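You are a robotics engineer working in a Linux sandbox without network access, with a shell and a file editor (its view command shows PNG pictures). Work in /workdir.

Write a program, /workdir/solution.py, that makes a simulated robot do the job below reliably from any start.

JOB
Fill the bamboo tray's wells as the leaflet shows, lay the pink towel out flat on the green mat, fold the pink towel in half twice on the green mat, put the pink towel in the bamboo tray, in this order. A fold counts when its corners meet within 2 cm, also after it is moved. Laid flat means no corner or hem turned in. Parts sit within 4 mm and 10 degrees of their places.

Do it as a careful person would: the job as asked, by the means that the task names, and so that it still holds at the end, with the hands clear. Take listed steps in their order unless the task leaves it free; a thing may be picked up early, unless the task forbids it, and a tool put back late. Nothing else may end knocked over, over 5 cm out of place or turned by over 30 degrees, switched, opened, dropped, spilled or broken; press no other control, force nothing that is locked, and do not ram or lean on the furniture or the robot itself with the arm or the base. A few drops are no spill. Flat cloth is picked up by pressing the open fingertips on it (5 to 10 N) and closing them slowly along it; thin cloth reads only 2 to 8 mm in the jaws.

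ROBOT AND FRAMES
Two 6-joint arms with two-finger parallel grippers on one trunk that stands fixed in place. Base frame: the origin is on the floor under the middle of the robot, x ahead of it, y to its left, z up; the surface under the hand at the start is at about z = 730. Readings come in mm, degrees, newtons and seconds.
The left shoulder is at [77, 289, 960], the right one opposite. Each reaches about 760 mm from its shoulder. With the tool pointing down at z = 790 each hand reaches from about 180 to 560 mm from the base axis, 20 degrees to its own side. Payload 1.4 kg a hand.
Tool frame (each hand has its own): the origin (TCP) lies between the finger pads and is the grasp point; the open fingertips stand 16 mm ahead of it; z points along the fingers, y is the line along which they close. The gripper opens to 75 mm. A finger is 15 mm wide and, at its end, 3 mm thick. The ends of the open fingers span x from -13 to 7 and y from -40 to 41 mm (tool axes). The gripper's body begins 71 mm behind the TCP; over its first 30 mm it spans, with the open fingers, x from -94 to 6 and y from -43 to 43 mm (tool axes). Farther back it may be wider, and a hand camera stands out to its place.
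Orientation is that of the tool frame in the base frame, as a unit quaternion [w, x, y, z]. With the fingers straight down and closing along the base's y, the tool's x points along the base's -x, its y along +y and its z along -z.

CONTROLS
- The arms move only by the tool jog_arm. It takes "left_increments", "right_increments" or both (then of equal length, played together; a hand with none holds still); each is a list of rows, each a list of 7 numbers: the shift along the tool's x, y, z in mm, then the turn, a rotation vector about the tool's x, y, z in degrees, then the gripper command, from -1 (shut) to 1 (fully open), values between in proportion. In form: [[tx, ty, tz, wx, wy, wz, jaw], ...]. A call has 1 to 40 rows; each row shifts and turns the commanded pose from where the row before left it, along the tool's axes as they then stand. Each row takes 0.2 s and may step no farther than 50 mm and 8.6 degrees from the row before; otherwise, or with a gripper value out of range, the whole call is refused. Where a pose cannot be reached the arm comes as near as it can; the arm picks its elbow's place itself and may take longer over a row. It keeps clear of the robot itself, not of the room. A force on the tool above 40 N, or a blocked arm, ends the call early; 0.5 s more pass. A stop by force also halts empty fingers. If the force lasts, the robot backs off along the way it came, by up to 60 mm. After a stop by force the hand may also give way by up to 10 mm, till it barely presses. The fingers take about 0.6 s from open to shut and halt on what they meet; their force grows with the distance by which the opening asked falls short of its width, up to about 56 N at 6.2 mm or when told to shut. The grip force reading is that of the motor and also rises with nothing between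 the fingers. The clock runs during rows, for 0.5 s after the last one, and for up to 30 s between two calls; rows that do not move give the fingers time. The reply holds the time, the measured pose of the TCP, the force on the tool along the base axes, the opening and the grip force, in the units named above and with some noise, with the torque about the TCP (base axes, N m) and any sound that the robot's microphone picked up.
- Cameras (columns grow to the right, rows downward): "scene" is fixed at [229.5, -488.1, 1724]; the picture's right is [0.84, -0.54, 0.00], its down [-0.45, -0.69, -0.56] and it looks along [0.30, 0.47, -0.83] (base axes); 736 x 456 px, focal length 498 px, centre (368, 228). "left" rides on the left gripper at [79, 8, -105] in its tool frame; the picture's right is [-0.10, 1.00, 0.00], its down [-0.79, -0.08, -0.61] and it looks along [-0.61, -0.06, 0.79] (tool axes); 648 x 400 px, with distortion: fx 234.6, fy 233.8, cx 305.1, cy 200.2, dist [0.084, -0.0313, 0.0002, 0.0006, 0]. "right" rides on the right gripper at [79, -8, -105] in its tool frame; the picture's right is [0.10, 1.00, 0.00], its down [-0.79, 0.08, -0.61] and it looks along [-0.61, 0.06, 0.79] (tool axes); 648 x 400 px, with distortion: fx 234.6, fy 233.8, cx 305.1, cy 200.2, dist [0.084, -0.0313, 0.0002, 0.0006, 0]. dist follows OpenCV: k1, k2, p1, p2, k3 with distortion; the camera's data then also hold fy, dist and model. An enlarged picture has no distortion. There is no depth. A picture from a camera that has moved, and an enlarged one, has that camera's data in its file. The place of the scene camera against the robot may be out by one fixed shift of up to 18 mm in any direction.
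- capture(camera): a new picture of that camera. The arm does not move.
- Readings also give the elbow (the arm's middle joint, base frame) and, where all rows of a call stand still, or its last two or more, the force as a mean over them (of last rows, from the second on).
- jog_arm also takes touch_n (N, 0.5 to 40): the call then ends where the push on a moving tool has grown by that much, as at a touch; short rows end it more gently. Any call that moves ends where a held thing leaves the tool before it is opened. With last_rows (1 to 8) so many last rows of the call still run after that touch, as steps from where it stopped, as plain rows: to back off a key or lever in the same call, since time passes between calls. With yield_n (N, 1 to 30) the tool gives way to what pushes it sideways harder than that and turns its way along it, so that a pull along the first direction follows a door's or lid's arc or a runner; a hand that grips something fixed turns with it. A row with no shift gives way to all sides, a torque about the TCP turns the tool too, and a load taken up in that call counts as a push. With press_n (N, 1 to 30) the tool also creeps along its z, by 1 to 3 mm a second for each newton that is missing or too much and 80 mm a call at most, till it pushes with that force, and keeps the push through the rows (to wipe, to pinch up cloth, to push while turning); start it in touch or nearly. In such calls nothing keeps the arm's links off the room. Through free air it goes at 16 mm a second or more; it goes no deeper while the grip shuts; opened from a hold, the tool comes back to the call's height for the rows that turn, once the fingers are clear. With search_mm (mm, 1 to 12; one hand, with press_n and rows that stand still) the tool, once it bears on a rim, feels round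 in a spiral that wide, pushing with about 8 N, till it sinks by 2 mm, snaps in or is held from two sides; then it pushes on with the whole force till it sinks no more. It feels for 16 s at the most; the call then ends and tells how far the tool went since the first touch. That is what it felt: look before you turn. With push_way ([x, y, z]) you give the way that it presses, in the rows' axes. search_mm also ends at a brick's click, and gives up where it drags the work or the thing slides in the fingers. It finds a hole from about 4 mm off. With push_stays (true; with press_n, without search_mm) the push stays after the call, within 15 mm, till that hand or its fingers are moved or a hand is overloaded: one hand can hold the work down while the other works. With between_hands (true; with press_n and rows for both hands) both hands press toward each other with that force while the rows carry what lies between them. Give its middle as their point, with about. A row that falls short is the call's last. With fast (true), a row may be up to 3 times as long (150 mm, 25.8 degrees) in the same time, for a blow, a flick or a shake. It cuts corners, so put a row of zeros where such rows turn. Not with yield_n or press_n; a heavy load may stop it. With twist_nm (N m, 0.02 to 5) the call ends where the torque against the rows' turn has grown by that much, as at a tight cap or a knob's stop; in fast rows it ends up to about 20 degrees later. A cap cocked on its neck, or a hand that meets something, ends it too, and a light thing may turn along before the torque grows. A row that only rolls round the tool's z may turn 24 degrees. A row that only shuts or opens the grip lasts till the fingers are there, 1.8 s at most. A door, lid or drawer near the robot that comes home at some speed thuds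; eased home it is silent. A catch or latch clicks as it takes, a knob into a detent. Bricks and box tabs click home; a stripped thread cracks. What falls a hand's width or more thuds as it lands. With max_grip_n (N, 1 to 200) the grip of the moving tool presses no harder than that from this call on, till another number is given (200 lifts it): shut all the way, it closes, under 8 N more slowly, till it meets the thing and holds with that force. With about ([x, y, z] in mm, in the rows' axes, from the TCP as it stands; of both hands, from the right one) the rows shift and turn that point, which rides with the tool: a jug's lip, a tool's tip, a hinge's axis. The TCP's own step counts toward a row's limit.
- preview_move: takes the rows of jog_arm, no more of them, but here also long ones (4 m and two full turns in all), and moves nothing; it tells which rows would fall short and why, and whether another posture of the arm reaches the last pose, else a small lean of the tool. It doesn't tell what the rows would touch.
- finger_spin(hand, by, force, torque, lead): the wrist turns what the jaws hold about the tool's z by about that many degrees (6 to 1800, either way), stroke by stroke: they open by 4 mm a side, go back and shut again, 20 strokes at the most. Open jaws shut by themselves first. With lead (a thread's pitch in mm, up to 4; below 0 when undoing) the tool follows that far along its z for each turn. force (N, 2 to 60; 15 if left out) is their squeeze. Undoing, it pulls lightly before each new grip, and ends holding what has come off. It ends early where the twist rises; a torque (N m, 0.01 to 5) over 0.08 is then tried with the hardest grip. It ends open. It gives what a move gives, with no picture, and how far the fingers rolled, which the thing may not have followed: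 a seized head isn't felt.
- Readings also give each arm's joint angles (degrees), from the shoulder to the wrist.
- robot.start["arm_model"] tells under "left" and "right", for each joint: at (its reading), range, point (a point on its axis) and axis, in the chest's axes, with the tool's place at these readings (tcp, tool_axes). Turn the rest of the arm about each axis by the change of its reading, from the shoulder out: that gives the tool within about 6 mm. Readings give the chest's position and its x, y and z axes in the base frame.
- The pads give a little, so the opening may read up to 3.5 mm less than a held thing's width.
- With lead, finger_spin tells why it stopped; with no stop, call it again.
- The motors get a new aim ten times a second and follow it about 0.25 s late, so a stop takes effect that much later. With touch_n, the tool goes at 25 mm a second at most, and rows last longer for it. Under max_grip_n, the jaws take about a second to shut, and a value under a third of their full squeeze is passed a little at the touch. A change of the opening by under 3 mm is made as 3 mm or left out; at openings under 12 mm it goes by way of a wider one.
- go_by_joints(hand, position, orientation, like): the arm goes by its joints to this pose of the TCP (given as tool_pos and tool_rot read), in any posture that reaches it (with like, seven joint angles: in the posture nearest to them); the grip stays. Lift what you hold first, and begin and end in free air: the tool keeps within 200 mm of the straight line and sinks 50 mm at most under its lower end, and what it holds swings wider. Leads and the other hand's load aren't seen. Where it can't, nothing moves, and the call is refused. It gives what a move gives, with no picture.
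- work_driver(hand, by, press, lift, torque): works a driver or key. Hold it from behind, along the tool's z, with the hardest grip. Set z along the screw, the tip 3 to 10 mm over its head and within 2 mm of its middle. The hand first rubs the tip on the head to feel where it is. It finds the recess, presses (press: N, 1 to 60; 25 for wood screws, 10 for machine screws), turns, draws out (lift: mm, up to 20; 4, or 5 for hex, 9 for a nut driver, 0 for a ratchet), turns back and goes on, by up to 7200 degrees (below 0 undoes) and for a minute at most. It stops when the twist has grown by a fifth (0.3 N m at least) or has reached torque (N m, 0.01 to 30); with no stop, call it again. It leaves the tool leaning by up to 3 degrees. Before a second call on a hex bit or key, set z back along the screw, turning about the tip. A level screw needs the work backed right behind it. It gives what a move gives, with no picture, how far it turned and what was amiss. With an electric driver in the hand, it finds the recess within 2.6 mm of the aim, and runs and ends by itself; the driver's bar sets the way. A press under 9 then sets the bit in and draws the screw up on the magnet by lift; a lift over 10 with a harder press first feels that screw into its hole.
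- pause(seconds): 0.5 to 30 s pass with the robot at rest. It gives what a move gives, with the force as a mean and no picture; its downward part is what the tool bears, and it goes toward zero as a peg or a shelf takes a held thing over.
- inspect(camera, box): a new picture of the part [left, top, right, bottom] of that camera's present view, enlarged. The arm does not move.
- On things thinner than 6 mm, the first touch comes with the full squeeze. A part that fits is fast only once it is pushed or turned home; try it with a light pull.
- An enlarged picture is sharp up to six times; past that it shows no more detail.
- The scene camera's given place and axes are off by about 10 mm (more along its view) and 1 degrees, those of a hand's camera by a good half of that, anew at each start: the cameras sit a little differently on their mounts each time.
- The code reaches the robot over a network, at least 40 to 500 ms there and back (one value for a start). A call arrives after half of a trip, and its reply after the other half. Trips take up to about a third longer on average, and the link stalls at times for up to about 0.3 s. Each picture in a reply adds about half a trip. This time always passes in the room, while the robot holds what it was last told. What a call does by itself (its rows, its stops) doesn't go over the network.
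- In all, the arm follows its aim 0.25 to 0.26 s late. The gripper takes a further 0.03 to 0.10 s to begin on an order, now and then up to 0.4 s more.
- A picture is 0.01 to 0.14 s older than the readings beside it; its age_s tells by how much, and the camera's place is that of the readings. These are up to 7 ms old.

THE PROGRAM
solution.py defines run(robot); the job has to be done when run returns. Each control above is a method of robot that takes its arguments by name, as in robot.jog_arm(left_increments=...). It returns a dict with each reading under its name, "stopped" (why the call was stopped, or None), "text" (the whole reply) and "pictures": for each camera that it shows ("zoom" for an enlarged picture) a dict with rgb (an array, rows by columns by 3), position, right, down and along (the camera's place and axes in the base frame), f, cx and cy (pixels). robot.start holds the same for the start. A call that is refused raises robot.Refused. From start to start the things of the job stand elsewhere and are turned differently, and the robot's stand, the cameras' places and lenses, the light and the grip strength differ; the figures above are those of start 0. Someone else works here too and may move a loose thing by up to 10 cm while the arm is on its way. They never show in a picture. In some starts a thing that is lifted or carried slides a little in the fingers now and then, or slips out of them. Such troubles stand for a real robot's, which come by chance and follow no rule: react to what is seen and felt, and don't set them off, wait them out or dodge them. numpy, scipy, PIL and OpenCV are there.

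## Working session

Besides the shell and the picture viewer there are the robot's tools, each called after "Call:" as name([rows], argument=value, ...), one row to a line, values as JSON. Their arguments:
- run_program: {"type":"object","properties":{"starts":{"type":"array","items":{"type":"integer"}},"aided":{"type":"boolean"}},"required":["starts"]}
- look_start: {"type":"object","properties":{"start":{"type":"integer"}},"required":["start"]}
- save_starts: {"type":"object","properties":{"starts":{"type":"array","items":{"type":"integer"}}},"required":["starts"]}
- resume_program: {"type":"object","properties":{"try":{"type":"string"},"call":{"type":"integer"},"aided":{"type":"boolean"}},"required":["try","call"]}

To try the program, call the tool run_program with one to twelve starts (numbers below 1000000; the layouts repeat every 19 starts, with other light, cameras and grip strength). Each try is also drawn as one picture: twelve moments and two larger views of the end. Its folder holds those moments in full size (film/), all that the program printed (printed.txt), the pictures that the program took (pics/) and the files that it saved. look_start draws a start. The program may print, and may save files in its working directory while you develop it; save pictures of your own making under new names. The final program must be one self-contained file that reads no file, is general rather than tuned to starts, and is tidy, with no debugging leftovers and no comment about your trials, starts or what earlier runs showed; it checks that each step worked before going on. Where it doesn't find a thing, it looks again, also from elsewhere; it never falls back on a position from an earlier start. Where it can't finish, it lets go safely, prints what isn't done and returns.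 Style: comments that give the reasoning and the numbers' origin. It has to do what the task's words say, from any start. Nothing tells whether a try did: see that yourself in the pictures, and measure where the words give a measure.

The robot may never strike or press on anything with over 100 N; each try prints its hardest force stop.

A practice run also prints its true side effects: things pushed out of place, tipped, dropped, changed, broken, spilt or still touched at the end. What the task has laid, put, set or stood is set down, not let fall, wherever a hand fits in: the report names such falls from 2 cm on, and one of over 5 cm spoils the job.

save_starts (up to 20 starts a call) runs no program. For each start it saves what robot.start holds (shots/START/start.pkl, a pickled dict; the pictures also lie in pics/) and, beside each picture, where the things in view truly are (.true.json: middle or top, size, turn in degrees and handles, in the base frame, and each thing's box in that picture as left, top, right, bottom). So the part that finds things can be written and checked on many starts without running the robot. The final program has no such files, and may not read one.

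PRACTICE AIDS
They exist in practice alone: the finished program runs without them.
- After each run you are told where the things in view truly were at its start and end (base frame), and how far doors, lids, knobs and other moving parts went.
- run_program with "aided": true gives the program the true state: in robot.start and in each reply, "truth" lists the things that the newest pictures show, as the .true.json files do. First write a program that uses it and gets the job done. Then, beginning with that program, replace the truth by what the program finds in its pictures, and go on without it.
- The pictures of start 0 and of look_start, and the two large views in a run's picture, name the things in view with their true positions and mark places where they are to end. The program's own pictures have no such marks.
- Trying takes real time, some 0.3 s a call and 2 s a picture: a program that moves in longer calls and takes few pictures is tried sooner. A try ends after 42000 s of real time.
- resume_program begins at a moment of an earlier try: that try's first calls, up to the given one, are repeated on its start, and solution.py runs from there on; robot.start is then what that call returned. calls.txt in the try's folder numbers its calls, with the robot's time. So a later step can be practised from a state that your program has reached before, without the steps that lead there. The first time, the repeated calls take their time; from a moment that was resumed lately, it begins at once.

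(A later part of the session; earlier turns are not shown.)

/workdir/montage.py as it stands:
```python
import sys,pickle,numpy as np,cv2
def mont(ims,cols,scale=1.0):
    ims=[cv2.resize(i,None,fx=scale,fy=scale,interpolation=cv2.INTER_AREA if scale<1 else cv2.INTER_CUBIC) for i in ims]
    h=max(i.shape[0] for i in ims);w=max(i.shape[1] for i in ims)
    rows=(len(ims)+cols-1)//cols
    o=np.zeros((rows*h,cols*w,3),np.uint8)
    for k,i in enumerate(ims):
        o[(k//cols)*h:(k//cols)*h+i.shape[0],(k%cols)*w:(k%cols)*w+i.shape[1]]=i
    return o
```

```bash
cd /workdir && cat p4_parts.py
```

```text
# ---------------------------------------------------------------------------------------------
# Seeing the parts. They are known by their bodies' colours, since glare can bleach their tops.
# ---------------------------------------------------------------------------------------------

def is_milky(rgb):
    red, blue, light = chroma(rgb)
    return ramp(red, -0.12, -0.05) * ramp(abs(blue + 0.08), 0.26, 0.16) * ramp(
        red, 0.28, 0.2) * ramp(light, 45, 70)


def is_red(rgb):
    red, blue, _ = chroma(rgb)
    return ramp(red, 0.6, 0.85) * ramp(blue, -0.55, -0.35)


def is_blue(rgb):
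    red, blue, light = chroma(rgb)
    return ramp(red, 0.0, -0.1) * ramp(blue, 0.12, 0.22) * ramp(light, 30, 50)


def is_yellow(rgb):
    red, blue, _ = chroma(rgb)
    return ramp(red, 0.58, 0.45) * ramp(blue, -0.8, -1.05)


def is_mauve(rgb):
    """Purple to pink, as the bamboo's glow makes the block's sides."""
    red, blue, light = chroma(rgb)
    return ramp(red, -0.02, 0.05) * ramp(blue, 0.0, 0.08) * ramp(light, 25, 40)


def is_purple(rgb):
    red, blue, _ = chroma(rgb)
    return is_mauve(rgb) * ramp(blue, 0.1, 0.17) * ramp(blue - 0.45 * red, 0.0, 0.07)


# In the leaflet's order, which is also that of the wells. `levels` are (height above the foot,
# radius) of slices that have the part's colour, and `width` is that of its top. It is gripped at
# the height `hold` with the force `grip`: a bottle by its cap, the fingertips ending 4 mm or more
# above its shoulder, and the block low and firmly, so that a push on its foot cannot tilt it.
Part = collections.namedtuple("Part", "name colour levels width hold grip square")
PARTS = (Part("base coat", is_milky, ((74, 5), (58, 5), (43, 7)), 16, 62, 25, False),
         Part("colour coat", is_red, ((23, 11),), 16, 62, 25, False),
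         Part("gloss coat", is_blue, ((25, 11),), 16, 62, 25, False),
         Part("nail oil", is_yellow, ((16, 11),), 16, 62, 25, False),
         Part("sanding block", is_mauve, ((68, 10), (10, 11)), 25, 54, 33, True))
PART_HEIGHT, SHOULDER_HEIGHT, BLOCK_HALF = 74.0, 39.3, 12.2


def ground_at(tray, point):
    """The height of what a part would stand on here: the mat, the tray's floor or a well's."""
    u, v, _ = from_base(tray, point)
    if abs(u) > TRAY_HALF[0] or abs(v) > TRAY_HALF[1]:
        return MAT_Z
    return WELL_FLOOR_Z if v > RACK_FROM_V else TRAY_FLOOR_Z


def spot_part(calibration, pictures, part, around, radius, missed=()):
    """Roughly where the part's foot is, within `radius` of a place, and how well that fits, up to
    1: its colour in all of its slices, and not in a ring around the first of them. The leaflet's
    pictures have these colours too, so places outside the tray count less, and so do those at
    which a look from close by has `missed` the part."""
    plan = Plan(around[:2] - radius - 30, around[:2] + radius + 30, 2)
    offsets = np.hypot(*np.mgrid[-12:13, -12:13]) * plan.cell

    def mean_in(shape, layer):
        return cv2.filter2D(np.float32(layer), -1, np.float32(shape / shape.sum()))

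    total, views = 0, 0
    for picture in pictures:
        slices = [(plan.view(picture, TRAY_FLOOR_Z + height), offsets <= size)
                  for height, size in part.levels]
        seen = np.min([mean_in(disc, view.max(-1) > 0) for view, disc in slices], 0)
        seen *= length(plan.xy - picture.place[:2]) < 1.3 * (picture.place[2] - MAT_Z)
        score = np.min([mean_in(disc, part.colour(view)) for view, disc in slices], 0)
        if part.colour is is_milky:
            # Glaring wood is milky too, but has no spot that outshines three quarters of what is
            # 12 mm around it. The nail oil's white cap has one, over a yellow body.
            shine = mean_in(offsets <= 4, np.log(slices[0][0][..., 2] + 6))
            beside = [np.roll(shine, np.int32(6.5 * toward(a)[:2]), (0, 1)) for a in range(0, 360, 45)]
            score *= ramp(shine - np.sort(beside, 0)[5], 0.05, 0.6)
            score -= 3 * mean_in(offsets <= 13, is_yellow(plan.view(picture, TRAY_FLOOR_Z + 16)))
        else:
            if part.square:  # unlike the towel it is clearly purple on top
                score *= ramp(mean_in(slices[0][1], is_purple(slices[0][0])), 0, 0.4)
            score -= mean_in(abs(offsets - 20) < 2, part.colour(slices[0][0]))
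        total, views = total + seen * score, views + seen
    u, v, _ = from_base(calibration.mat, plan.points(0)).transpose(2, 0, 1)
    score = (total / (views + 0.2) * in_box(u, v, MAT_HALF[0] - 20, MAT_HALF[1] - 20)
             * (length(plan.xy - around[:2]) <= radius))
    u, v, _ = from_base(calibration.tray, plan.points(0)).transpose(2, 0, 1)
    doubts = 1 - in_box(u, v, *TRAY_HALF) + sum(length(plan.xy - place[:2]) < 45 for place in missed)
    cell = np.unravel_index((score / (1 + doubts)).argmax(), score.shape)
    foot = at_height(plan.xy[cell], 0)
    return at_height(foot, ground_at(calibration.tray, foot)), score[cell]


def fit_top(picture, part, guess, reach, yaws=(0,)):
    """The middle and turn of a part's top in an enlarged picture, within `reach` of a guess at the
    right height, and its outline's contrast: 0.5 or more for a true top. The outline goes where
    the colour steps across each of its eight pieces and not along them; the root of each step is
    taken so that no single strong edge can win."""
    best = (guess, yaws[0], 0.0)
    for step, span in ((0.8, reach), (0.15, 0.9)):
        plan = Plan(best[0][:2] - span - 24, best[0][:2] + span + 24, step / 2)
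        view = plan.view(picture, guess[2])
        view[~picture.holds(picture.project(plan.points(guess[2])))] = np.nan
        view = cv2.GaussianBlur(view, (0, 0), max(0.25 / plan.cell, 1.2))
        view = np.log(view + 25)  # steps count alike in light and in shadow
        shifts = np.arange(-span, span + 0.01, step)
        middles = best[0][:2] + np.stack(np.meshgrid(shifts, shifts), -1).reshape(-1, 1, 2)

        def steps(rim, way):
            cells = [((middles + (rim + side * step * way)[:, :2] - plan.low) / plan.cell)
                     .astype(np.float32) for side in (0.75, -0.75)]
            outer, inner = (cv2.remap(view, c[..., 1], c[..., 0], cv2.INTER_LINEAR) for c in cells)
            return np.nan_to_num(outer - inner).reshape(-1, 8, 5, 3)

        best = (*best[:2], -1.0)
        radii = np.arange(*(11.7, 12.6) if part.square else (5.6, 8.3), max(step / 2, 0.2))
        for yaw, radius in itertools.product(yaws, radii):
            if part.square:
                out = np.repeat([toward(yaw + 90 * k) for k in range(4)], 10, 0)
                rim = radius * out + np.cross(Z, out) * np.tile(np.linspace(-10, 10, 10), 4)[:, None]
            else:
                out = np.array([toward(angle) for angle in range(0, 360, 9)])
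                rim = radius * out
            across, along = length(steps(rim, out).mean(2)), length(steps(rim, np.cross(Z, out)))
            score = np.sqrt(np.maximum(across - along.mean(2), 0)).mean(1)
            if score.max() > best[2]:
                best = (at_height(middles[score.argmax(), 0], guess[2]), yaw, score.max())
        if step > 0.5:
            contrast = best[2]
            yaws = best[1] + np.arange(-3, 3.1, 0.5) if part.square else yaws
    return best[0], best[1], contrast


def part_edges(part):
    """Points and tangents, five to a piece, of the level edges that a hand's camera sees on a part
    in its jaws; the foot is the origin and x points to the camera. The first set tells best where
    the part is along the pads, the second how far it has slid."""
    if part.square:  # the near edge of its foot; the far edge of its top
        return [straight((x, -8, z), (x, 8, z), -X, 0.79)
                for x, z in ((BLOCK_HALF, 0), (-BLOCK_HALF, PART_HEIGHT))]
    # The rim of the glass foot and the cap's lower end; with them, the white ring on its top.
    low = np.vstack([np.roll(circle(z * Z, radius, count), seen // 2, 0)[:seen]
                     for z, radius, count, seen in ((0.2, 13.8, 76, 30), (39.3, 8, 38, 15))])
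    return low, np.vstack([low, circle(PART_HEIGHT * Z, 6.9, 30)])


def edge_contrast(picture, part, points, tangents):
    """For each piece of five points, the root of how much more the colour changes across it than
    along it, in 1.2 mm. For the block only purple counts, as the rack's edges run beside its own."""
    per_mm = picture.focal[0] / 160  # a held part is about 160 mm from the camera
    view = cv2.GaussianBlur(picture.rgb, (0, 0), 0.3 * per_mm)
    view = np.dstack([ramp(chroma(view)[1], -0.1, 0.4)] * 3) if part.square else np.log(view + 25)
    pixels = picture.project(points)
    way = unit(picture.project(points + tangents) - pixels)
    right, down = (cv2.remap(cv2.Sobel(view, -1, *order) * per_mm * 1.2 / 8,
                             *np.float32(pixels).transpose(2, 0, 1), cv2.INTER_LINEAR)
                   for order in ((1, 0), (0, 1)))
    across, along = ((right * a + down * b).reshape(len(points), -1, 5, 3)
                     for a, b in ((way[..., 1:], -way[..., :1]), (way[..., :1], way[..., 1:])))
    return np.sqrt(np.maximum(length(across.mean(2)) - length(along).mean(2), 0))


def well_of(calibration, number):
    return to_base(calibration.tray, (WELL_U[number], WELL_V, WELL_FLOOR_Z))


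def shows_tray(picture):
    return picture.fitted[1:].sum() >= 25


def view_tray(rig, earlier=()):
    """A picture of the tray from above. If the tray isn't where it was, it is found anew."""
    calibration = rig.calibration
    for _ in range(3):
        corners = to_base(calibration.tray, [(u, v, PARTS_TOP) for u in (-110, 0, 110)
                                             for v in (-150, 0, 165)])
        pictures = [look_over(rig, corners, earlier)]
        if shows_tray(pictures[0]):
            return pictures[0]
        pictures.append(look_over(rig, corners, [*earlier, *pictures]))
        refit_tray(rig, pictures)
    raise Trouble("the tray cannot be made out")


def find_parts(rig, seated, views):
    """The feet of all five parts; those in `seated` are in their wells. At least so many views
    are taken, and more until every other part has been seen."""
    calibration, pictures = rig.calibration, []
    for _ in range(4):
        pictures.append(view_tray(rig, pictures))
        spots = [(well_of(calibration, number), 1) if number in seated
                 else spot_part(calibration, pictures, part, at_height(calibration.tray, 0), 260, rig.missed[number])
                 for number, part in enumerate(PARTS)]
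        spots = dev_spots(rig, spots)  # DEV
        if len(pictures) >= views and min(s for _, s in spots) > (0.3 if len(pictures) == 1 else 0.2):
            feet = [foot for foot, _ in spots]
            rig.standing = [(*from_base(calibration.tray, foot)[:2], 18, 18) for foot in feet]
            return feet
    raise Trouble("not all of the parts can be seen standing")


# ---------------------------------------------------------------------------------------------
# Filling the wells
# ---------------------------------------------------------------------------------------------

PADS = vec(-3, 0, 0)  # the middle of the pads, which goes on a part's axis
CARRY_GAP = 34  # under a carried part: more than it can slide before it leaves the fingers
# Outer corners of a finger (x, thickness, z in tool axes), which widens like a wedge from its end.
FINGER_POINTS = np.array([(x, thick, z) for z, back, thick in ((16, -13, 3), (8, -20, 5.5), (0, -28, 8), (-20, -46, 14))
                          for x in (back, back / 2, 0, 7)], float)


def part_pose(part, foot, axes):
    return foot + part.hold * Z - axes @ PADS, axes


def finger_points(pose, opening):
    finger = FINGER_POINTS + Y * opening / 2
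    return pose[0] + np.vstack([finger, finger * (1, -1, 1)]) @ pose[1].T


def finger_gap(pose, opening, cylinders):
    """The least distance between the fingers and upright cylinders (foot, radius, height)."""
    points = finger_points(pose, opening)
    return min(np.maximum(length((points - foot)[:, :2]) - radius, points[:, 2] - foot[2] - height).min()
               for foot, radius, height in cylinders)


def plan_grasp(rig, number, feet, yaw):
    """The hand, its axes at the part, and its turn on the way to the well. The part stays upright,
    so one pitch has to reach both places; and it is turned no more than it must be."""
    part, foot, well = PARTS[number], feet[number], well_of(rig.calibration, number)
    others = [(feet[k], radius, height) for k in range(len(PARTS)) if k != number
              for radius, height in ((17 if PARTS[k].square else 9, PART_HEIGHT), (15, SHOULDER_HEIGHT))]
    square_up = wrap(rig.calibration.tray[2] - yaw, 90) if part.square else 0
    options = []
    for hand in HANDS:
        radial = bearing(well - ARM_BASE[hand])
        for heading, pitch, spin in itertools.product(
                yaw + np.arange(0, 360, 90 if part.square else 15), range(-20, 41, 5),
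                (0, 90, -90) if part.square else (0, 40, -40)):
            cost = (abs(pitch - 5) + abs(wrap(heading - radial)) / 6 + 2 * abs(spin)
                    + length(well - ARM_BASE[hand]) / 10)
            options.append((cost, hand, heading, pitch, spin + square_up))
    for _, hand, heading, pitch, spin in sorted(options):
        axes = attitude(heading, pitch)
        ends = [(foot, axes, part.width + 26), (well, turn(Z * spin) @ axes, part.width + 9)]
        if all(rig.room(hand, *part_pose(part, point + up * Z, held)) > 2
               and finger_gap(part_pose(part, point, held), opening, others) > 1.5
               for point, held, opening in ends for up in (0, 119 - part.hold)):
            return hand, axes, spin
    raise Trouble(f"no hand can take the {part.name} to its well")


def way_to_well(tray, start, number, others):
    """Places for a carried part's foot up to the front of its well. It goes round the others
    just above the tray's floor, and over them only if it must."""
    gate = to_base(tray, (WELL_U[number], WELL_V - 48, 0))
    others = np.array(others) * (1, 1, 0)
    nodes = np.vstack([start * (1, 1, 0), gate] + [circle(foot, 48, 8)[:, 0] for foot in others])
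    legs = nodes[None] - nodes[:, None]
    costs = length(legs) + 1e-3
    for foot in others:
        along = np.clip(((foot - nodes[:, None]) * legs).sum(-1) / costs**2, 0, 1)
        costs[length(nodes[:, None] + along[..., None] * legs - foot) < 41] = np.inf
    _, before = csgraph.dijkstra(costs, indices=1, return_predecessors=True)
    if before[0] < 0:
        return [at_height(point, PARTS_TOP + CARRY_GAP) for point in (start, to_base(tray, (WELL_U[number], WELL_V, 0)))]
    node, way = 0, [nodes[0]]
    while node != 1:
        way += [*np.linspace(nodes[node], nodes[before[node]], 2 + int(costs[node, before[node]] / 15))[1:]]
        node = before[node]
    u, v, _ = from_base(tray, way).T
    from_walls = np.min([TRAY_HALF[0] - abs(u), v + TRAY_HALF[1], RACK_FROM_V - v], 0)
    return [at_height(point, RACK_Z + CARRY_GAP - (RACK_Z - TRAY_FLOOR_Z) * ramp(gap, 26, 46))
            for point, gap in zip(way, from_walls)]


def sight_part(rig, hand, part, foot):
    """Looks at a part close before the open hand, and gives its foot and its turn; None if it or
    the tray has been moved away, or if it doesn't stand upright."""
    picture = rig.look(hand)
    rough, score = spot_part(rig.calibration, [picture], part, foot, 30)
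    note("sight", part.name, rough - foot, score, picture.fitted)  # DEV
    rough, score = dev_spots(rig, [(rough, score)], PARTS.index(part))[0]  # DEV
    if score < 0.15 or not shows_tray(picture):
        return None
    top = rough + PART_HEIGHT * Z
    close = rig.close_up(picture, circle(top, 36, 8)[:, 0], 0)
    top, yaw, contrast = fit_top(close, part, top, 12, rig.calibration.tray[2]
                                 + np.arange(-45, 45, 5 if part.square else 90))
    note("top", top - rough, yaw, contrast)  # DEV
    return (top - PART_HEIGHT * Z, yaw) if contrast > 0.42 else None


def press_down(rig, hand, force, openings, **options):
    """Lets the hand creep straight down till it presses with that force, a row for each opening."""
    down = [round(float(k), 3) for k in -rig.pose(hand)[1][2]]
    return rig.grip({hand: openings}, press_n=force, push_way=down, **options)


HELD_BOX = (205, 70, 405, 275)  # holds all of a gripped part


class Held:
    """A part that a hand has just gripped where it stood; the pads have centred and squared it."""

    def __init__(self, rig, hand, part, foot):
        self.rig, self.hand, self.part = rig, hand, part
        place, axes = rig.pose(hand)
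        self.foot_in_tool = (foot - place) @ axes * (1, 0, 1)
        self.heading = bearing(axes[:, 1]) - 90
        self.pitch = math.degrees(math.atan2(-axes[2, 0], -axes[2, 2]))
        # A bottle's faint edges tell its place about as well as the look before the grip did.
        self.edges = part_edges(part)
        self.follow(self.snap(), self.edges[0], X, (-7, 7), 1 if part.square else 0.5)

    def snap(self):
        picture = self.rig.snap(self.hand, HELD_BOX)
        keep("held", picture)  # DEV
        return picture

    def follow(self, picture, edges, way, limits, trust=1.0, least=0.0):
        """Finds how far the part's edges lie off along a way (in the axes of part_edges) and takes
        that into account, unless it is less than `least`."""
        place, axes = picture.tool
        near = unit(at_height(axes[:, 0], 0))
        upright = np.stack([near, np.cross(Z, near), Z], 1)
        offsets = np.arange(*limits, 0.25)
        shifts = (offsets[:, None, None] * way + np.array([-Y, 0 * Y, Y])).reshape(-1, 1, 3)
        points = place + axes @ self.foot_in_tool + (shifts + edges[:, 0]) @ upright.T
        score = edge_contrast(picture, self.part, points, edges[:, 1] @ upright.T).mean(1)
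        score = score.reshape(-1, 3).max(1)
        offset = offsets[np.argmax(score - 0.004 * abs(offsets))]
        note("follow", way, offset, score.max())  # DEV
        if score.max() > 0.3 and abs(offset) >= least:
            self.foot_in_tool = self.foot_in_tool + trust * offset * (upright @ way) @ axes

    def check(self):
        """Follows what has happened to the lifted part: it may slide, and the soft block may also
        tilt, which moves its foot along the pads. False if the part has slipped out."""
        if self.is_there():
            picture = self.snap()
            self.follow(picture, self.edges[1], -Z, (-6, 31), least=4.5)
            if self.part.square:
                self.follow(picture, self.edges[0], X, (-12, 12))
        return self.is_there()

    def foot(self):
        place, axes = self.rig.pose(self.hand)
        return place + axes @ self.foot_in_tool

    def pose(self, foot, heading):
        axes = attitude(heading, self.pitch)
        return foot - axes @ self.foot_in_tool, axes

    def is_there(self):
        give = 11 if self.part.square else 3.5  # foam reads thinner the harder it is held
        return -give < self.rig.width[self.hand] - self.part.width < 3


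def take_part(rig, number, feet):
    """Grips a part by its top. Gives it as Held, with the heading that it needs at its well; None
    if it was not where it had been seen."""
    part, calibration = PARTS[number], rig.calibration
    yaw = calibration.tray[2]
    for _ in range(3):
        planned, planned_yaw = feet[number], yaw
        hand, axes, spin = plan_grasp(rig, number, feet, yaw)
        note("plan", part.name, hand, bearing(-axes[:, 0]), math.degrees(math.asin(-axes[2, 0])), spin)  # DEV
        rig.travel({hand: part_pose(part, planned + (114 - part.hold) * Z, axes), other(hand): rest_pose(other(hand))},
                   {hand: part.width + 26}, rest=2)
        seen = sight_part(rig, hand, part, planned)
        if seen is None:
            rig.missed[number].append(planned)
            return None
        feet[number], yaw = seen[0], seen[1] if part.square else yaw
        if length(feet[number] - planned) < 10 and abs(yaw - planned_yaw) < 8:
            break
    else:
        return None
    axes, in_tray = turn(Z * (yaw - planned_yaw)) @ axes, from_base(calibration.tray, feet[number])
    if not rig.move({hand: [part_pose(part, feet[number] + up * Z, axes) for up in (96 - part.hold, 0)]}, 70, rest=1):
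        return None
    # A finger that met the cap first would tip the bottle, so the hand is centred once more.
    picture = rig.look(hand)
    feet[number] = to_base(calibration.tray, in_tray)
    note("centre", picture.fitted, (rig.pose(hand)[0] - part_pose(part, feet[number], axes)[0]) @ axes)  # DEV
    rig.settle({hand: part_pose(part, feet[number], axes)}, within=1.5, tries=2)
    rig.grip({hand: [part.width + 8, 0]}, rest=1, max_grip_n=part.grip)
    held = Held(rig, hand, part, feet[number])
    dev_held(rig, held, "gripped", look=True)  # DEV
    return (held, held.heading + spin) if held.is_there() else None


def lower_part(rig, held, number, heading, along):
    """Brings the foot down to the mouth of its well, `along` mm off in the pads' direction. Coming
    down in steps takes out what friction has left, on the side where it will stay."""
    def above(height):
        return held.pose(at_height(well_of(rig.calibration, number), RACK_Z + height)
                         + along * toward(heading), heading)

    for height in (10, 7, 4.5, 3, 2):
        rig.move({held.hand: [above(height)]}, 30, rest=1)
        if height == 7:
            rig.look(held.hand)
        if height < 5 and length((rig.pose(held.hand)[0] - above(0)[0])[:2]) < 0.9:
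            break
    rig.move({held.hand: [above(-3)]}, 30, rest=1)


def sink_part(rig, held, number, heading):
    """Lowers the held part into its well, aiming by pictures of the rack. True once it is in.
    A bottle has 1.5 mm all round and its rounded foot finds the way from 1 mm more; the pads centre
    it between them but not along them, so if it lands on the rim it is tried a step farther along.
    The block has only 1 mm and a sharp edge, but is held firmly enough to feel its way in."""
    hand, square = held.hand, held.part.square

    def depth():
        return RACK_Z - held.foot()[2]

    for along in (0, 0, -2.3, 2.3) if square else (0, -2.3, 2.3, -4.6, 4.6, 0):
        above = at_height(well_of(rig.calibration, number), RACK_Z + CARRY_GAP)
        rig.move({hand: [held.pose(above, heading)]}, 80, rest=2)
        if not shows_tray(rig.look(hand)) or not held.check():
            return False
        dev_held(rig, held, "hover", number, look=True)  # DEV
        heading += wrap(rig.calibration.tray[2] - heading, 90) * square
        lower_part(rig, held, number, heading, along)
        before = -math.inf
        while before + 3 < depth() < RACK_Z - WELL_FLOOR_Z - 2:
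            before = depth()
            press_down(rig, hand, 3, [0] * 10)
            dev_held(rig, held, f"pressed {along}", number)  # DEV
        if square and depth() < 8:
            press_down(rig, hand, 3, [0] * 6, search_mm=5)
            rig.calibration.loosen_tray(6)
            dev_held(rig, held, f"pressed search", number)  # DEV
        if depth() >= 12:
            return held.is_there()
        rig.calibration.loosen_tray(2)
        rig.shift({hand: (depth() + 8) * Z}, 40)
    return False


def leave_part(rig, hand, part):
    """Opens by 4 mm a side, which keeps the fingers off the next well's part, and rises clear."""
    rig.grip({hand: max(rig.width[hand], part.width + 8)}, rest=1)
    place, axes = rig.pose(hand)
    above = at_height(place, max(place[2], PARTS_TOP + 42))
    rig.move({hand: [(above, axes)]}, 100)
    rig.grip({hand: 55}, rest=1)


def seat_part(rig, number, feet):
    """One try at taking a part to its well; it ends with the hands empty and above the parts.
    True if the part is then seen standing in its well."""
    taken = take_part(rig, number, feet)
    sunk = False
    if taken is not None:
        held, heading = taken
        start, hand = feet[number], held.hand
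        way = way_to_well(rig.calibration.tray, start, number, feet[:number] + feet[number + 1:])
        stages = list(zip(way, np.linspace(held.heading, heading, len(way))))
        rig.move({hand: [held.pose(*stages[0])]}, 50, rest=1)
        if held.check():
            rig.move({hand: [held.pose(*stage) for stage in stages]}, 110)
        sunk = held.is_there() and sink_part(rig, held, number, heading)
        if not sunk and held.is_there():  # back to where it stood, to be gripped afresh
            rig.move({hand: [held.pose(*stage) for stage in stages[::-1]]}, 80, rest=1)
            if held.check():
                rig.move({hand: [held.pose(start + 3 * Z, held.heading)]}, 40)
                press_down(rig, hand, 3, [0] * 8)
    for low in [hand for hand in HANDS if rig.pose(hand)[0][2] < PARTS_TOP + 35]:
        leave_part(rig, low, PARTS[number])
    if not sunk:
        return False
    rig.calibration.empty_wells.discard(number)
    picture = rig.look(hand)
    top = well_of(rig.calibration, number) + PART_HEIGHT * Z
    seen, _, contrast = fit_top(rig.close_up(picture, circle(top, 25, 8)[:, 0], 0), PARTS[number],
                                top, 7, [rig.calibration.tray[2]])
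    note("seated?", seen - top, contrast)  # DEV
    return contrast > 0.4 and length(seen - top) < 5


def fill_wells(rig):
    seated = set()
    for number, part in enumerate(PARTS):
        for attempt in range(5):
            # In a single view glare may pass for the white base coat, and parts may hide others.
            if seat_part(rig, number, find_parts(rig, seated, 1 if number and not attempt else 2)):
                seated.add(number)
                break
            rig.calibration.empty_wells.add(number)
        else:
            raise Trouble(f"the {part.name} does not go into its well")
```

```bash
cd /workdir && grep -n -i -B3 -A3 "skew" p6_095.txt | head -60; cat t56.py; python t56.py 094 095 101 102 2>&1 | cut -c1-150 | tail -50
```

```text
287-
288-# In the second fold the outer layer goes the longer way round, by pi times a layer's thickness, or
289-# 19 mm. So that the two pairs of corners share that, the first fold sets its top layer about 8 mm
290:# to the left: the jaws close askew by this many degrees, and so join the halves that far apart.
291:SKEW = 5
292-
293-
294-def fold_along(rig, cloth, sheet, work):
--
301-        whole = all(ends) and abs(length(ends[0][0] - ends[1][0]) - TOWEL_SHORT) < 16
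302-        return (ends[0][0] + ends[1][0]) / 2 if whole else point, 0
303-
304:    plans = [plan_pinch(rig, hand, end - 14 * SIDE[hand] * sheet.along, bearing(-SIDE[hand] * sheet.along) + SKEW)
305-             for hand, end in zip(HANDS, sheet.corners.mean(1)[::-1])]
306-    if max(plan.cost for plan in plans) == math.inf:
307-        return False
"""first fold table"""
import re,glob,sys,numpy as np
def nums(s): return [float(x) for x in re.findall(r'-?\d+\.?\d*',re.sub(r'np\.float64|c\d\[','[',s))]
for f in sorted(sum((glob.glob(f'runs/{r}_*/log.txt') for r in sys.argv[1:]),[])):
    L=[l.split(' ',2)[-1] for l in open(f).read().split('\n')]
    for i,l in enumerate(L):
        if l.startswith('LEAN'):
            g=lambda key:next((x[len(key):] for x in L[i::-1] if x.startswith(key)),'')
            n=lambda key:next((x[len(key):] for x in L[i:] if x.startswith(key)),'')
            sh=nums(g('SHEET 0')); H=[nums(g('HANG '+h)) for h in('left','right')]; P=[nums(g(f'PINCH {h} pressed')) for h in('left','right')];S=[nums(g(f'PINCH {h} shut')) for h in('left','right')]
            t=n('TOWEL seen'); C=np.array(nums(t)[:12]).reshape(4,3); C0=np.array(nums(g('TOWEL seen'))[:12]).reshape(4,3)
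            out=''
            for side in (1,-1):
                k=[j for j in range(4) if (C0[j,1]-C0[:,1].mean())*side>0]; k.sort(key=lambda j:C0[j,0])  # near (=bottom), far (=top)
                d=C[k[1]]-C[k[0]]; out+=f' {d[1]:3.0f},{d[0]:3.0f} z{C[k[0],2]-730:.0f}/{C[k[1],2]-730:.0f}'
            hs=''
            for h in H:
                a,b=sorted([h[:4],h[4:8]],key=lambda v:v[0]); hs+=f' [{a[0]:.0f},{a[1]:.0f},{a[3]:.0f} {b[0]:.0f},{b[1]:.0f},{b[3]:.0f}]'
            print(f"{f.split('/')[1][1:].replace('start',''):6s} A{sh[0]:.0f} L{sh[1]:.0f},{sh[2]:.0f} W{sh[3]:.0f},{sh[4]:.0f} g{max(sh[5:9]):.0f} wv{sh[9]:.0f} d{sh[12]:.0f} | off",*[f'{(p[5]+p[8])/2:.0f}/{abs(p[5]-p[8]):.0f}' if len(p)>9 else '?' for p in P],'w',*[s[3] for s in S],hs,l[5:],'|',out)
94_0   A113 L402,418 W277,278 g5 wv4 d90 | off 0/270 2/270 w 4.2 3.9  [-2,10,124 19,6,120] [-10,-12,120 -5,-13,125] 27 20 |   -4, 17 z5/3  -6,  6 z9/6
94_10  A115 L420,404 W278,282 g11 wv4 d90 | off 2/265 2/271 w 4.0 4.2  [-15,12,125 7,5,121] [-2,-15,117 5,-15,125] 31 11 |   -3, 11 z10/3  -4,  4 z8/4
94_11  A115 L414,403 W278,277 g8 wv4 d91 | off 2/268 -0/271 w 4.2 4.2  [-15,14,125 7,9,121] [4,2,121 17,-13,125] 31 22 |   -5,  9 z8/3  -8,  6 z5/3
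94_14  A115 L417,402 W282,278 g11 wv5 d83 | off 4/267 4/270 w 4.0 4.2  [-8,24,118 9,10,119] [7,-5,119 18,-21,124] 26 24 |  -10,  2 z5/3 -14, 13 z5/3
94_7   A114 L414,411 W276,272 g9 wv3 d86 | off 5/266 2/269 w 3.5 4.3  [-5,7,125 12,4,121] [4,-11,116 20,-20,126] 28 20 |   -4, 13 z7/3  -7, 10 z4/3
94_8   A115 L415,396 W283,284 g10 wv6 d90 | off 6/269 4/272 w 4.1 5.8  [-18,21,123 15,11,121] [-15,-19,122 -14,-27,119] 24 7 |   -9, 13 z5/3  -9, 14 z
95_19  A114 L401,420 W272,279 g7 wv3 d90 | off 1/272 0/270 w 3.8 3.6  [-16,11,121 9,8,121] [-4,-10,121 7,-12,125] 26 20 |    1, 11 z9/3  -2,  5 z8/3
95_20  A114 L417,404 W279,277 g11 wv7 d89 | off 2/274 0/274 w 3.8 4.0  [-19,8,124 1,7,121] [4,-10,119 10,-11,123] 31 1 |    0,  8 z8/3  -4, 11 z3/4
95_21  A114 L418,403 W277,273 g5 wv3 d91 | off -0/267 -2/276 w 5.6 5.6  [-11,10,126 13,5,122] [5,-14,118 13,-17,126] 29 24 |    0,  9 z8/3  -4,  6 z6/
95_23  A116 L412,418 W273,276 g4 wv4 d88 | off 1/272 -0/269 w 4.2 4.0  [-3,11,126 13,5,124] [-25,-9,120 15,-17,127] 31 21 |   -4, 11 z7/3 -10,  2 z24/
95_26  A115 L408,413 W271,281 g10 wv9 d88 | off 1/278 -1/252 w 3.8 4.2  [-8,10,123 12,4,123] [6,-6,122 14,-16,123] 29 20 |   -6,  7 z7/3  -8, 17 z3/3
95_27  A114 L409,409 W271,275 g10 wv5 d90 | off 1/274 2/272 w 5.6 5.9  [-16,21,123 10,16,124] [-9,-13,125 -1,-18,125] 25 7 |   -3,  7 z8/3  -7,  6 z4/
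95_30  A114 L413,397 W282,279 g9 wv6 d91 | off 4/271 0/274 w 4.0 4.3  [-12,12,126 2,5,122] [14,3,121 20,-17,125] 31 22 |   -3, 11 z7/3  -8,  7 z6/3
95_31  A114 L415,413 W271,274 g12 wv4 d87 | off 2/271 -6/264 w 4.0 4.0  [-12,8,124 8,8,123] [10,-8,118 18,-10,126] 29 24 |    2,  8 z8/3  -5,  6 z5/3
95_32  A113 L401,405 W285,282 g10 wv5 d88 | off 1/270 6/271 w 4.2 6.7  [-7,15,125 8,10,123] [8,-13,120 25,-23,127] 31 23 |   -4,  6 z11/3  -9, 13 z3/3
95_33  A115 L420,412 W279,277 g10 wv4 d84 | off 0/270 1/274 w 3.6 3.8  [-17,11,122 7,9,120] [4,-4,119 9,-7,125] 26 24 |    1, 11 z8/3  -4,  8 z4/3
95_36  A114 L401,417 W276,278 g5 wv4 d93 | off 2/273 0/273 w 5.8 6.4  [-1,8,123 12,8,120] [-5,-16,122 5,-16,124] 29 18 |    0, 16 z8/3  -2, 12 z11/3
01_38  A114 L416,399 W279,277 g9 wv4 d88 | off 2/271 -1/276 w 4.0 3.9  [-6,11,120 8,7,121] [-6,-16,120 0,-15,123] 26 20 |    0,  9 z7/3  -2,  9 z3/3
01_38  A113 L400,416 W276,273 g6 wv4 d90 | off 2/271 0/277 w 3.9 4.2  [-3,9,120 3,9,116] [-4,-9,123 5,-12,124] 26 20 |    1, 14 z10/5  -2, 10 z9/3
01_39  A116 L413,408 W280,275 g7 wv3 d90 | off -0/271 1/276 w 4.0 3.6  [-6,9,124 7,12,122] [2,-13,124 8,-13,125] 32 2 |    4, 10 z8/5  -2,  6 z9/3
01_40  A114 L422,401 W280,280 g13 wv6 d87 | off 3/270 4/277 w 6.1 4.0  [-8,13,122 0,8,119] [-8,-18,121 7,-20,125] 29 24 |   -1, 11 z6/3  -4,  9 z3/5
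01_40  A114 L405,408 W276,277 g4 wv2 d86 | off 2/277 -2/272 w 4.0 4.0  [-10,19,123 14,12,122] [-6,-11,125 12,-20,127] 29 23 |   -3, 11 z11/4  -9,  8 z
01_41  A115 L418,407 W277,279 g10 wv5 d87 | off 0/274 1/272 w 3.6 5.6  [-22,10,123 5,8,122] [4,-13,119 14,-17,124] 28 21 |   -2,  7 z8/3  -7,  5 z7/3
01_41  A112 L400,416 W283,267 g8 wv4 d92 | off -2/269 2/275 w 4.0 4.0  [-8,11,121 7,12,121] [-9,-14,123 13,-16,123] 30 20 |    2, 22 z10/3  -3, 13 z12
01_43  A115 L404,422 W274,275 g7 wv2 d90 | off 2/271 0/277 w 3.6 3.6  [-6,7,121 1,8,119] [-1,-11,120 5,-13,123] 26 20 |    1, 13 z8/3  -2, 11 z6/3
01_44  A113 L404,417 W275,273 g8 wv2 d90 | off -0/271 0/275 w 3.4 3.8  [-4,7,123 8,2,120] [1,-13,121 7,-11,123] 19 10 |   -1, 23 z6/3   2, 13 z4/3
01_46  A115 L413,420 W270,275 g7 wv3 d88 | off 0/272 2/275 w 5.9 3.8  [-15,18,126 11,16,126] [-3,-11,125 5,-14,128] 25 7 |   -1,  5 z8/3  -5,  5 z7/3
01_46  A115 L408,417 W271,273 g4 wv2 d90 | off 1/274 0/277 w 3.8 3.8  [-1,15,124 14,12,123] [-11,-15,127 -6,-19,127] 24 7 |   -1, 13 z10/4  -4, 10 z6/
01_47  A113 L409,418 W270,270 g7 wv2 d89 | off 0/273 2/273 w 3.6 5.6  [-9,9,122 -2,11,117] [-13,-12,125 9,-16,125] 31 21 |    1, 17 z9/3   0,  7 z9/3
01_49  A113 L419,399 W273,277 g12 wv12 d91 | off 4/272 -8/256 w 3.6 3.9  [-20,10,123 1,6,120] [4,-9,119 12,-14,123] 31 23 |   -2,  8 z8/3  -6,  7 z3/3
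01_49  A113 L407,415 W279,269 g8 wv4 d91 | off -6/245 1/278 w 3.6 3.8  [-18,5,122 -9,6,115] [-12,-13,124 6,-15,123] 31 22 |    1,  8 z11/5  -3,  7 z8/
02_45  A113 L398,420 W277,277 g7 wv3 d88 | off 6/270 0/275 w 3.5 3.8  [-4,8,122 8,11,122] [-3,-12,121 12,-12,123] 28 21 |    4, 15 z10/3  -1, 10 z9/3
02_45  A117 L413,422 W279,280 g7 wv2 d90 | off -2/273 0/276 w 3.5 4.0  [-3,5,124 13,5,123] [-9,-9,122 12,-7,125] 29 20 |    3, 10 z10/5  -3,  7 z8/5
02_45  A114 L422,404 W272,274 g9 wv6 d90 | off -8/251 -4/275 w 3.5 4.0  [-3,7,124 24,6,115] [-16,-11,123 5,-13,122] 29 20 |    0, 21 z6/5  -1, 10 z15/
02_47  A114 L417,405 W279,276 g7 wv5 d89 | off 2/274 2/278 w 4.0 3.9  [-19,7,122 9,7,121] [4,-10,123 10,-13,127] 31 21 |    0,  8 z8/3  -1, 15 z3/4
02_47  A112 L402,419 W274,272 g7 wv2 d89 | off -4/273 0/276 w 4.0 3.8  [-6,6,123 -2,10,120] [-18,-14,127 9,-15,127] 31 20 |    6, 14 z8/4   0, 14 z11/
02_48  A114 L417,408 W278,277 g7 wv4 d91 | off -1/272 4/272 w 3.8 3.6  [-12,9,125 5,8,124] [-2,-10,121 11,-10,124] 31 12 |    0,  9 z11/3  -4,  9 z7/4
02_48  A116 L417,422 W277,274 g7 wv5 d89 | off -2/267 3/274 w 4.0 3.8  [-3,3,122 7,7,122] [4,2,121 10,-5,124] 32 12 |    4,  8 z9/3  -5,  9 z4/3
02_50  A115 L420,408 W276,275 g7 wv5 d87 | off 2/273 2/277 w 3.9 3.9  [-8,10,120 5,8,120] [-2,-13,123 9,-14,126] 29 24 |    0,  6 z8/3  -4,  8 z10/5
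02_50  A113 L404,422 W272,277 g12 wv7 d88 | off -7/246 2/274 w 3.9 3.9  [-7,13,123 -0,5,119] [-2,-14,123 24,-9,122] 29 24 |   -1,  7 z12/6   1, 13 z7/
02_50  A112 L410,419 W266,275 g12 wv6 d87 | off 2/273 4/272 w 3.9 3.9  [-2,11,123 13,13,123] [3,-9,124 19,-9,122] 29 24 |    0,  7 z15/6   1, 18 z5/3
02_53  A115 L404,417 W275,279 g7 wv4 d89 | off -1/272 0/279 w 4.0 4.0  [-8,8,122 15,7,119] [-6,-13,125 12,-19,125] 31 24 |   -3, 12 z9/3  -5, 10 z7/4
02_53  A116 L412,420 W275,274 g6 wv2 d90 | off 0/274 0/277 w 3.8 4.9  [-4,7,124 12,9,123] [-14,-8,123 14,-9,126] 31 25 |    2,  9 z10/4  -4,  6 z11/4
02_53  A115 L417,406 W279,277 g5 wv4 d91 | off -3/268 -2/279 w 3.4 4.0  [-2,8,122 20,7,121] [-7,-9,126 17,-11,126] 31 25 |    2, 14 z12/3  -3,  9 z9/3
02_54  A114 L408,417 W270,272 g4 wv2 d89 | off -8/250 1/274 w 4.0 4.0  [-16,13,123 -9,13,118] [-5,-12,124 4,-9,124] 31 24 |    3,  8 z15/8   1,  5 z9/
02_54  A114 L422,412 W276,272 g9 wv2 d87 | off -3/270 -0/277 w 3.5 6.0  [2,5,123 11,5,119] [-2,-10,121 10,-8,127] 31 24 |    1, 12 z8/4  -3,  8 z8/5
02_55  A114 L416,409 W276,278 g7 wv4 d90 | off 1/274 -0/277 w 5.9 6.7  [-7,6,123 14,4,121] [-1,-11,121 5,-11,123] 28 17 |    1,  8 z11/3  -2,  6 z10/4
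02_55  A114 L415,406 W276,274 g5 wv4 d90 | off 0/271 2/273 w 5.7 4.0  [4,5,122 10,7,122] [60,10,115 69,11,120] 29 18 |    3,  9 z5/3   0, 14 z37/17
02_55  A114 L410,417 W274,269 g6 wv3 d91 | off 2/273 0/276 w 6.5 5.6  [-14,5,123 -8,7,117] [-9,-9,122 -3,-9,121] 28 18 |    2, 10 z14/8  -3,  8 z10/3
```

```bash
cd /workdir && python qs.py 103; cat kv.py cv.py cm.py lg | head -80; ./lg 103_start10 'force|stop|SPREAD|PAIR|PINCH.*shut' 200 | grep -B8 -A2 -i "force" | tail -24
```

```text
3_0 35 H0: 47 O 76 I 113* |drop 31 H65: 35 H-65: 42 H0: 50 I 60 I 62 I 62 H65: 41 I 88 Oslip 63 H0: 37 I 64 O
3_1 31 T 59 66 O 115* |drop 109* |drop 32 H65: 53 I 60 H0: 40 H65: 44 H-65: 45 O 53 H0: 48 H0: 52 H0: 42 I 63
3_10 36 T 55 O 107 H0: 54 O 79 H0: 55 O 76 H65: 74 H65: 56 H0: 56 H-65: 59 H0: 57 O 75 H0: 50 H0: 57 57 I
3_11 35 H0: 54 I 66 I 67 I 68 H0: 54 O 75 O 79 I 116 O 116* |drop 22 H0: 39 H-65: 43 H0: 39 H0: 49 H0: 47 I
3_14 32 T 61 H0: 52 H-65: 41 H-65: 44 O 76 O 77 O 76 H0: 45 H0: 43 H0: 53 H-65: 53 O 63 H-65: 41 Islip 42 H0: 43 H0:
3_17 33 H65: 40 H0: 51 O 79 I 112* |drop 23 H0: 56 I 51 I 54 H0: 51 H0: 39 O 48 H0: 41 H0: 47 H0: 51 H0: 61 I
3_2 36 T 65 H65: 45 O 87 I 114* |drop 111 O 117* |drop 25 H-65: 58 H0: 44 O 60 O 61 O 62 H0: 54 H0: 52 I 74 O
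3_4 34 T 59 H0: 45 H-65: 48 H-65: 55 H0: 43 H-65: 48 H65: 42 O 71 H65: 72 O 74 O 76 H-65: 49 H0: 40 I 64 65 O
3_5 33 T 54 O 116* |fold |F 62 O 60 I 57 H65: 57 H65: 47 O 72 O 74 I 75 H-65: 75 O 74 I 113* |fold |F 60 O 61 I
3_6 33 T 55 O 112* |fold |F 62 I 65 O 72 I 111* |drop 25 H0: 46 I 75 I 86 I 87 O 115* |drop 24 H65: 44 H65: 48 Islip
3_7 30 H-65: 44 H0: 53 H0: 53 H0: 46 O 64 H0: 56 H-65: 59 H0: 41 O 54 O 55 O 55 H65: 34 H65: 66 H0: 52 H0: 57 I
3_8 35 T 39 H0: 43 I 74 O 95 H65: 88 H0: 46 H0: 51 H0: 41 H0: 40 H-65: 47 O 55 H65: 48 H-65: 43 H65: 50 O 73 I
"""kept.pkl viewer: kv.py run [sel] [cols] [width]; sel = tag names or indices (comma list, a:b ranges)"""
import sys,pickle,glob,numpy as np,cv2
import lib
from montage import mont
def folder(s):
    g=sorted(glob.glob('/workdir/runs/*'+s)) if not s[0].isdigit() or '_' not in s else sorted(glob.glob('/workdir/runs/'+s))
    return g[-1]
def kept(s):
    out=[]
    for d in pickle.load(open(folder(s)+'/kept.pkl','rb')):
        p=lib.Picture.__new__(lib.Picture); p.__dict__.update(d); p.rgb=cv2.imdecode(d['rgb'],1).astype(np.float32); out.append(p)
    return out
def u8(a): return np.ascontiguousarray(np.clip(a,0,255).astype(np.uint8))
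def save(name,rgb): cv2.imwrite('/workdir/v/'+name+'.png',u8(rgb)[:,:,::-1])
def tr(p,name,key='centre'):
    for t in p.truth or []:
        if t['name']==name and key in t: return np.array(t[key])
def label(im,text):
    im=u8(im); cv2.putText(im,text,(4,16),0,0.55,(0,0,0),3); cv2.putText(im,text,(4,16),0,0.55,(255,255,0),1); return im
def select(K,sel):
    idx=[]
    for s in sel.split(','):
        if ':' in s: idx+=list(range(len(K)))[slice(*[int(x) if x else None for x in s.split(':')])]
        elif s.lstrip('-').isdigit(): idx.append(int(s)%len(K))
        else: idx+=[i for i,p in enumerate(K) if p.tag.startswith(s)]
    return sorted(set(idx))
if __name__=='__main__':
    K=kept(sys.argv[1])
    if len(sys.argv)<3: print(' '.join(f'{i}:{p.tag}#{p.n}' for i,p in enumerate(K))); sys.exit()
    idx=select(K,sys.argv[2]); cols=int(sys.argv[3]) if len(sys.argv)>3 else 3; w=int(sys.argv[4]) if len(sys.argv)>4 else 500
    save('a',mont([label(cv2.resize(K[i].rgb,None,fx=w/K[i].rgb.shape[1],fy=w/K[i].rgb.shape[1],interpolation=cv2.INTER_AREA),f'{i} {K[i].tag} #{K[i].n}') for i in idx],cols))
"""cloth views: cv.py runs [cols] [scale] [max]"""
from kv import *
from lib import *
ims=[]
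for r in sys.argv[1].split(','):
    K=kept(r); n=0
    for i,p in enumerate(K):
        if p.tag!='cloth': continue
        n+=1
        if len(sys.argv)>4 and str(n) not in sys.argv[4].split(','): continue
        mid=(p.outline.max(0)+p.outline.min(0))/2; pl=Plan(mid[:2]-(210,270),mid[:2]+(210,270),1); im=pl.view(p,735)
        if K[i-2].tag=='look':
            o=pl.view(K[i-2],735); m=im.max(-1)<6; im[m]=o[m]
        im=u8(im); px=lambda q:np.int32((q[...,:2]-pl.low)[...,::-1])
        cv2.polylines(im,[px(p.outline)],True,(255,255,0))
        for t in p.tips: cv2.line(im,px(t[0]),px(t[0]+20*t[1]),(0,0,255),2)
        C=tr(p,'pink towel','own_corners')
        im=u8(im[::-1,::-1]); f=lambda q:(np.array([540,420])-px(q)).tolist()
        if C is not None:
            C=C+at_height(p.state[36:39],0)-at_height(tr(p,'green mat','top'),0)
            for k,q in enumerate(C): cv2.circle(im,f(q),3,(255,0,0),-1); cv2.putText(im,str(k),f(q),0,.7,(255,255,255),2)
        sc=float(sys.argv[3]) if len(sys.argv)>3 else .7
        ims.append(label(cv2.resize(im,None,fx=sc,fy=sc,interpolation=cv2.INTER_AREA),f'{r.split("start")[-1]} #{p.n} {p.area/1000:.0f}'))
save('b',mont(ims,int(sys.argv[2]) if len(sys.argv)>2 else 4))
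"""cm.py cols scale run:sel ... -> v/b.png"""
import subprocess,cv2,numpy as np,sys
ims=[]
for a in sys.argv[3:]:
    r,sel=a.split(':')
    if '-' in sel: lo,hi=map(int,sel.split('-')); sel=','.join(map(str,range(lo,hi+1)))
    subprocess.run(['python','cv.py',r,sys.argv[1],sys.argv[2],sel]); ims.append(cv2.imread('v/b.png'))
w=max(i.shape[1] for i in ims)
cv2.imwrite('v/b.png',np.vstack([np.pad(i,((0,0),(0,w-i.shape[1]),(0,0))) for i in ims]))
#!/bin/bash
# lg run [pattern] : log without noise
f=$(ls -d /workdir/runs/*$1 | tail -1); grep -v -e ' observe ' -e ' fits ' $f/log.txt | grep -E "${2:-.}" | cut -c1-${3:-200}
```

```bash
cd /workdir && python cv.py 102_start45,102_start47,102_start48,102_start51,102_start52,102_start58,103_start14,103_start2,103_start4,103_start8,103_start10,103_start1 9 0.4 1,2,3
```

```text
(no output)
```

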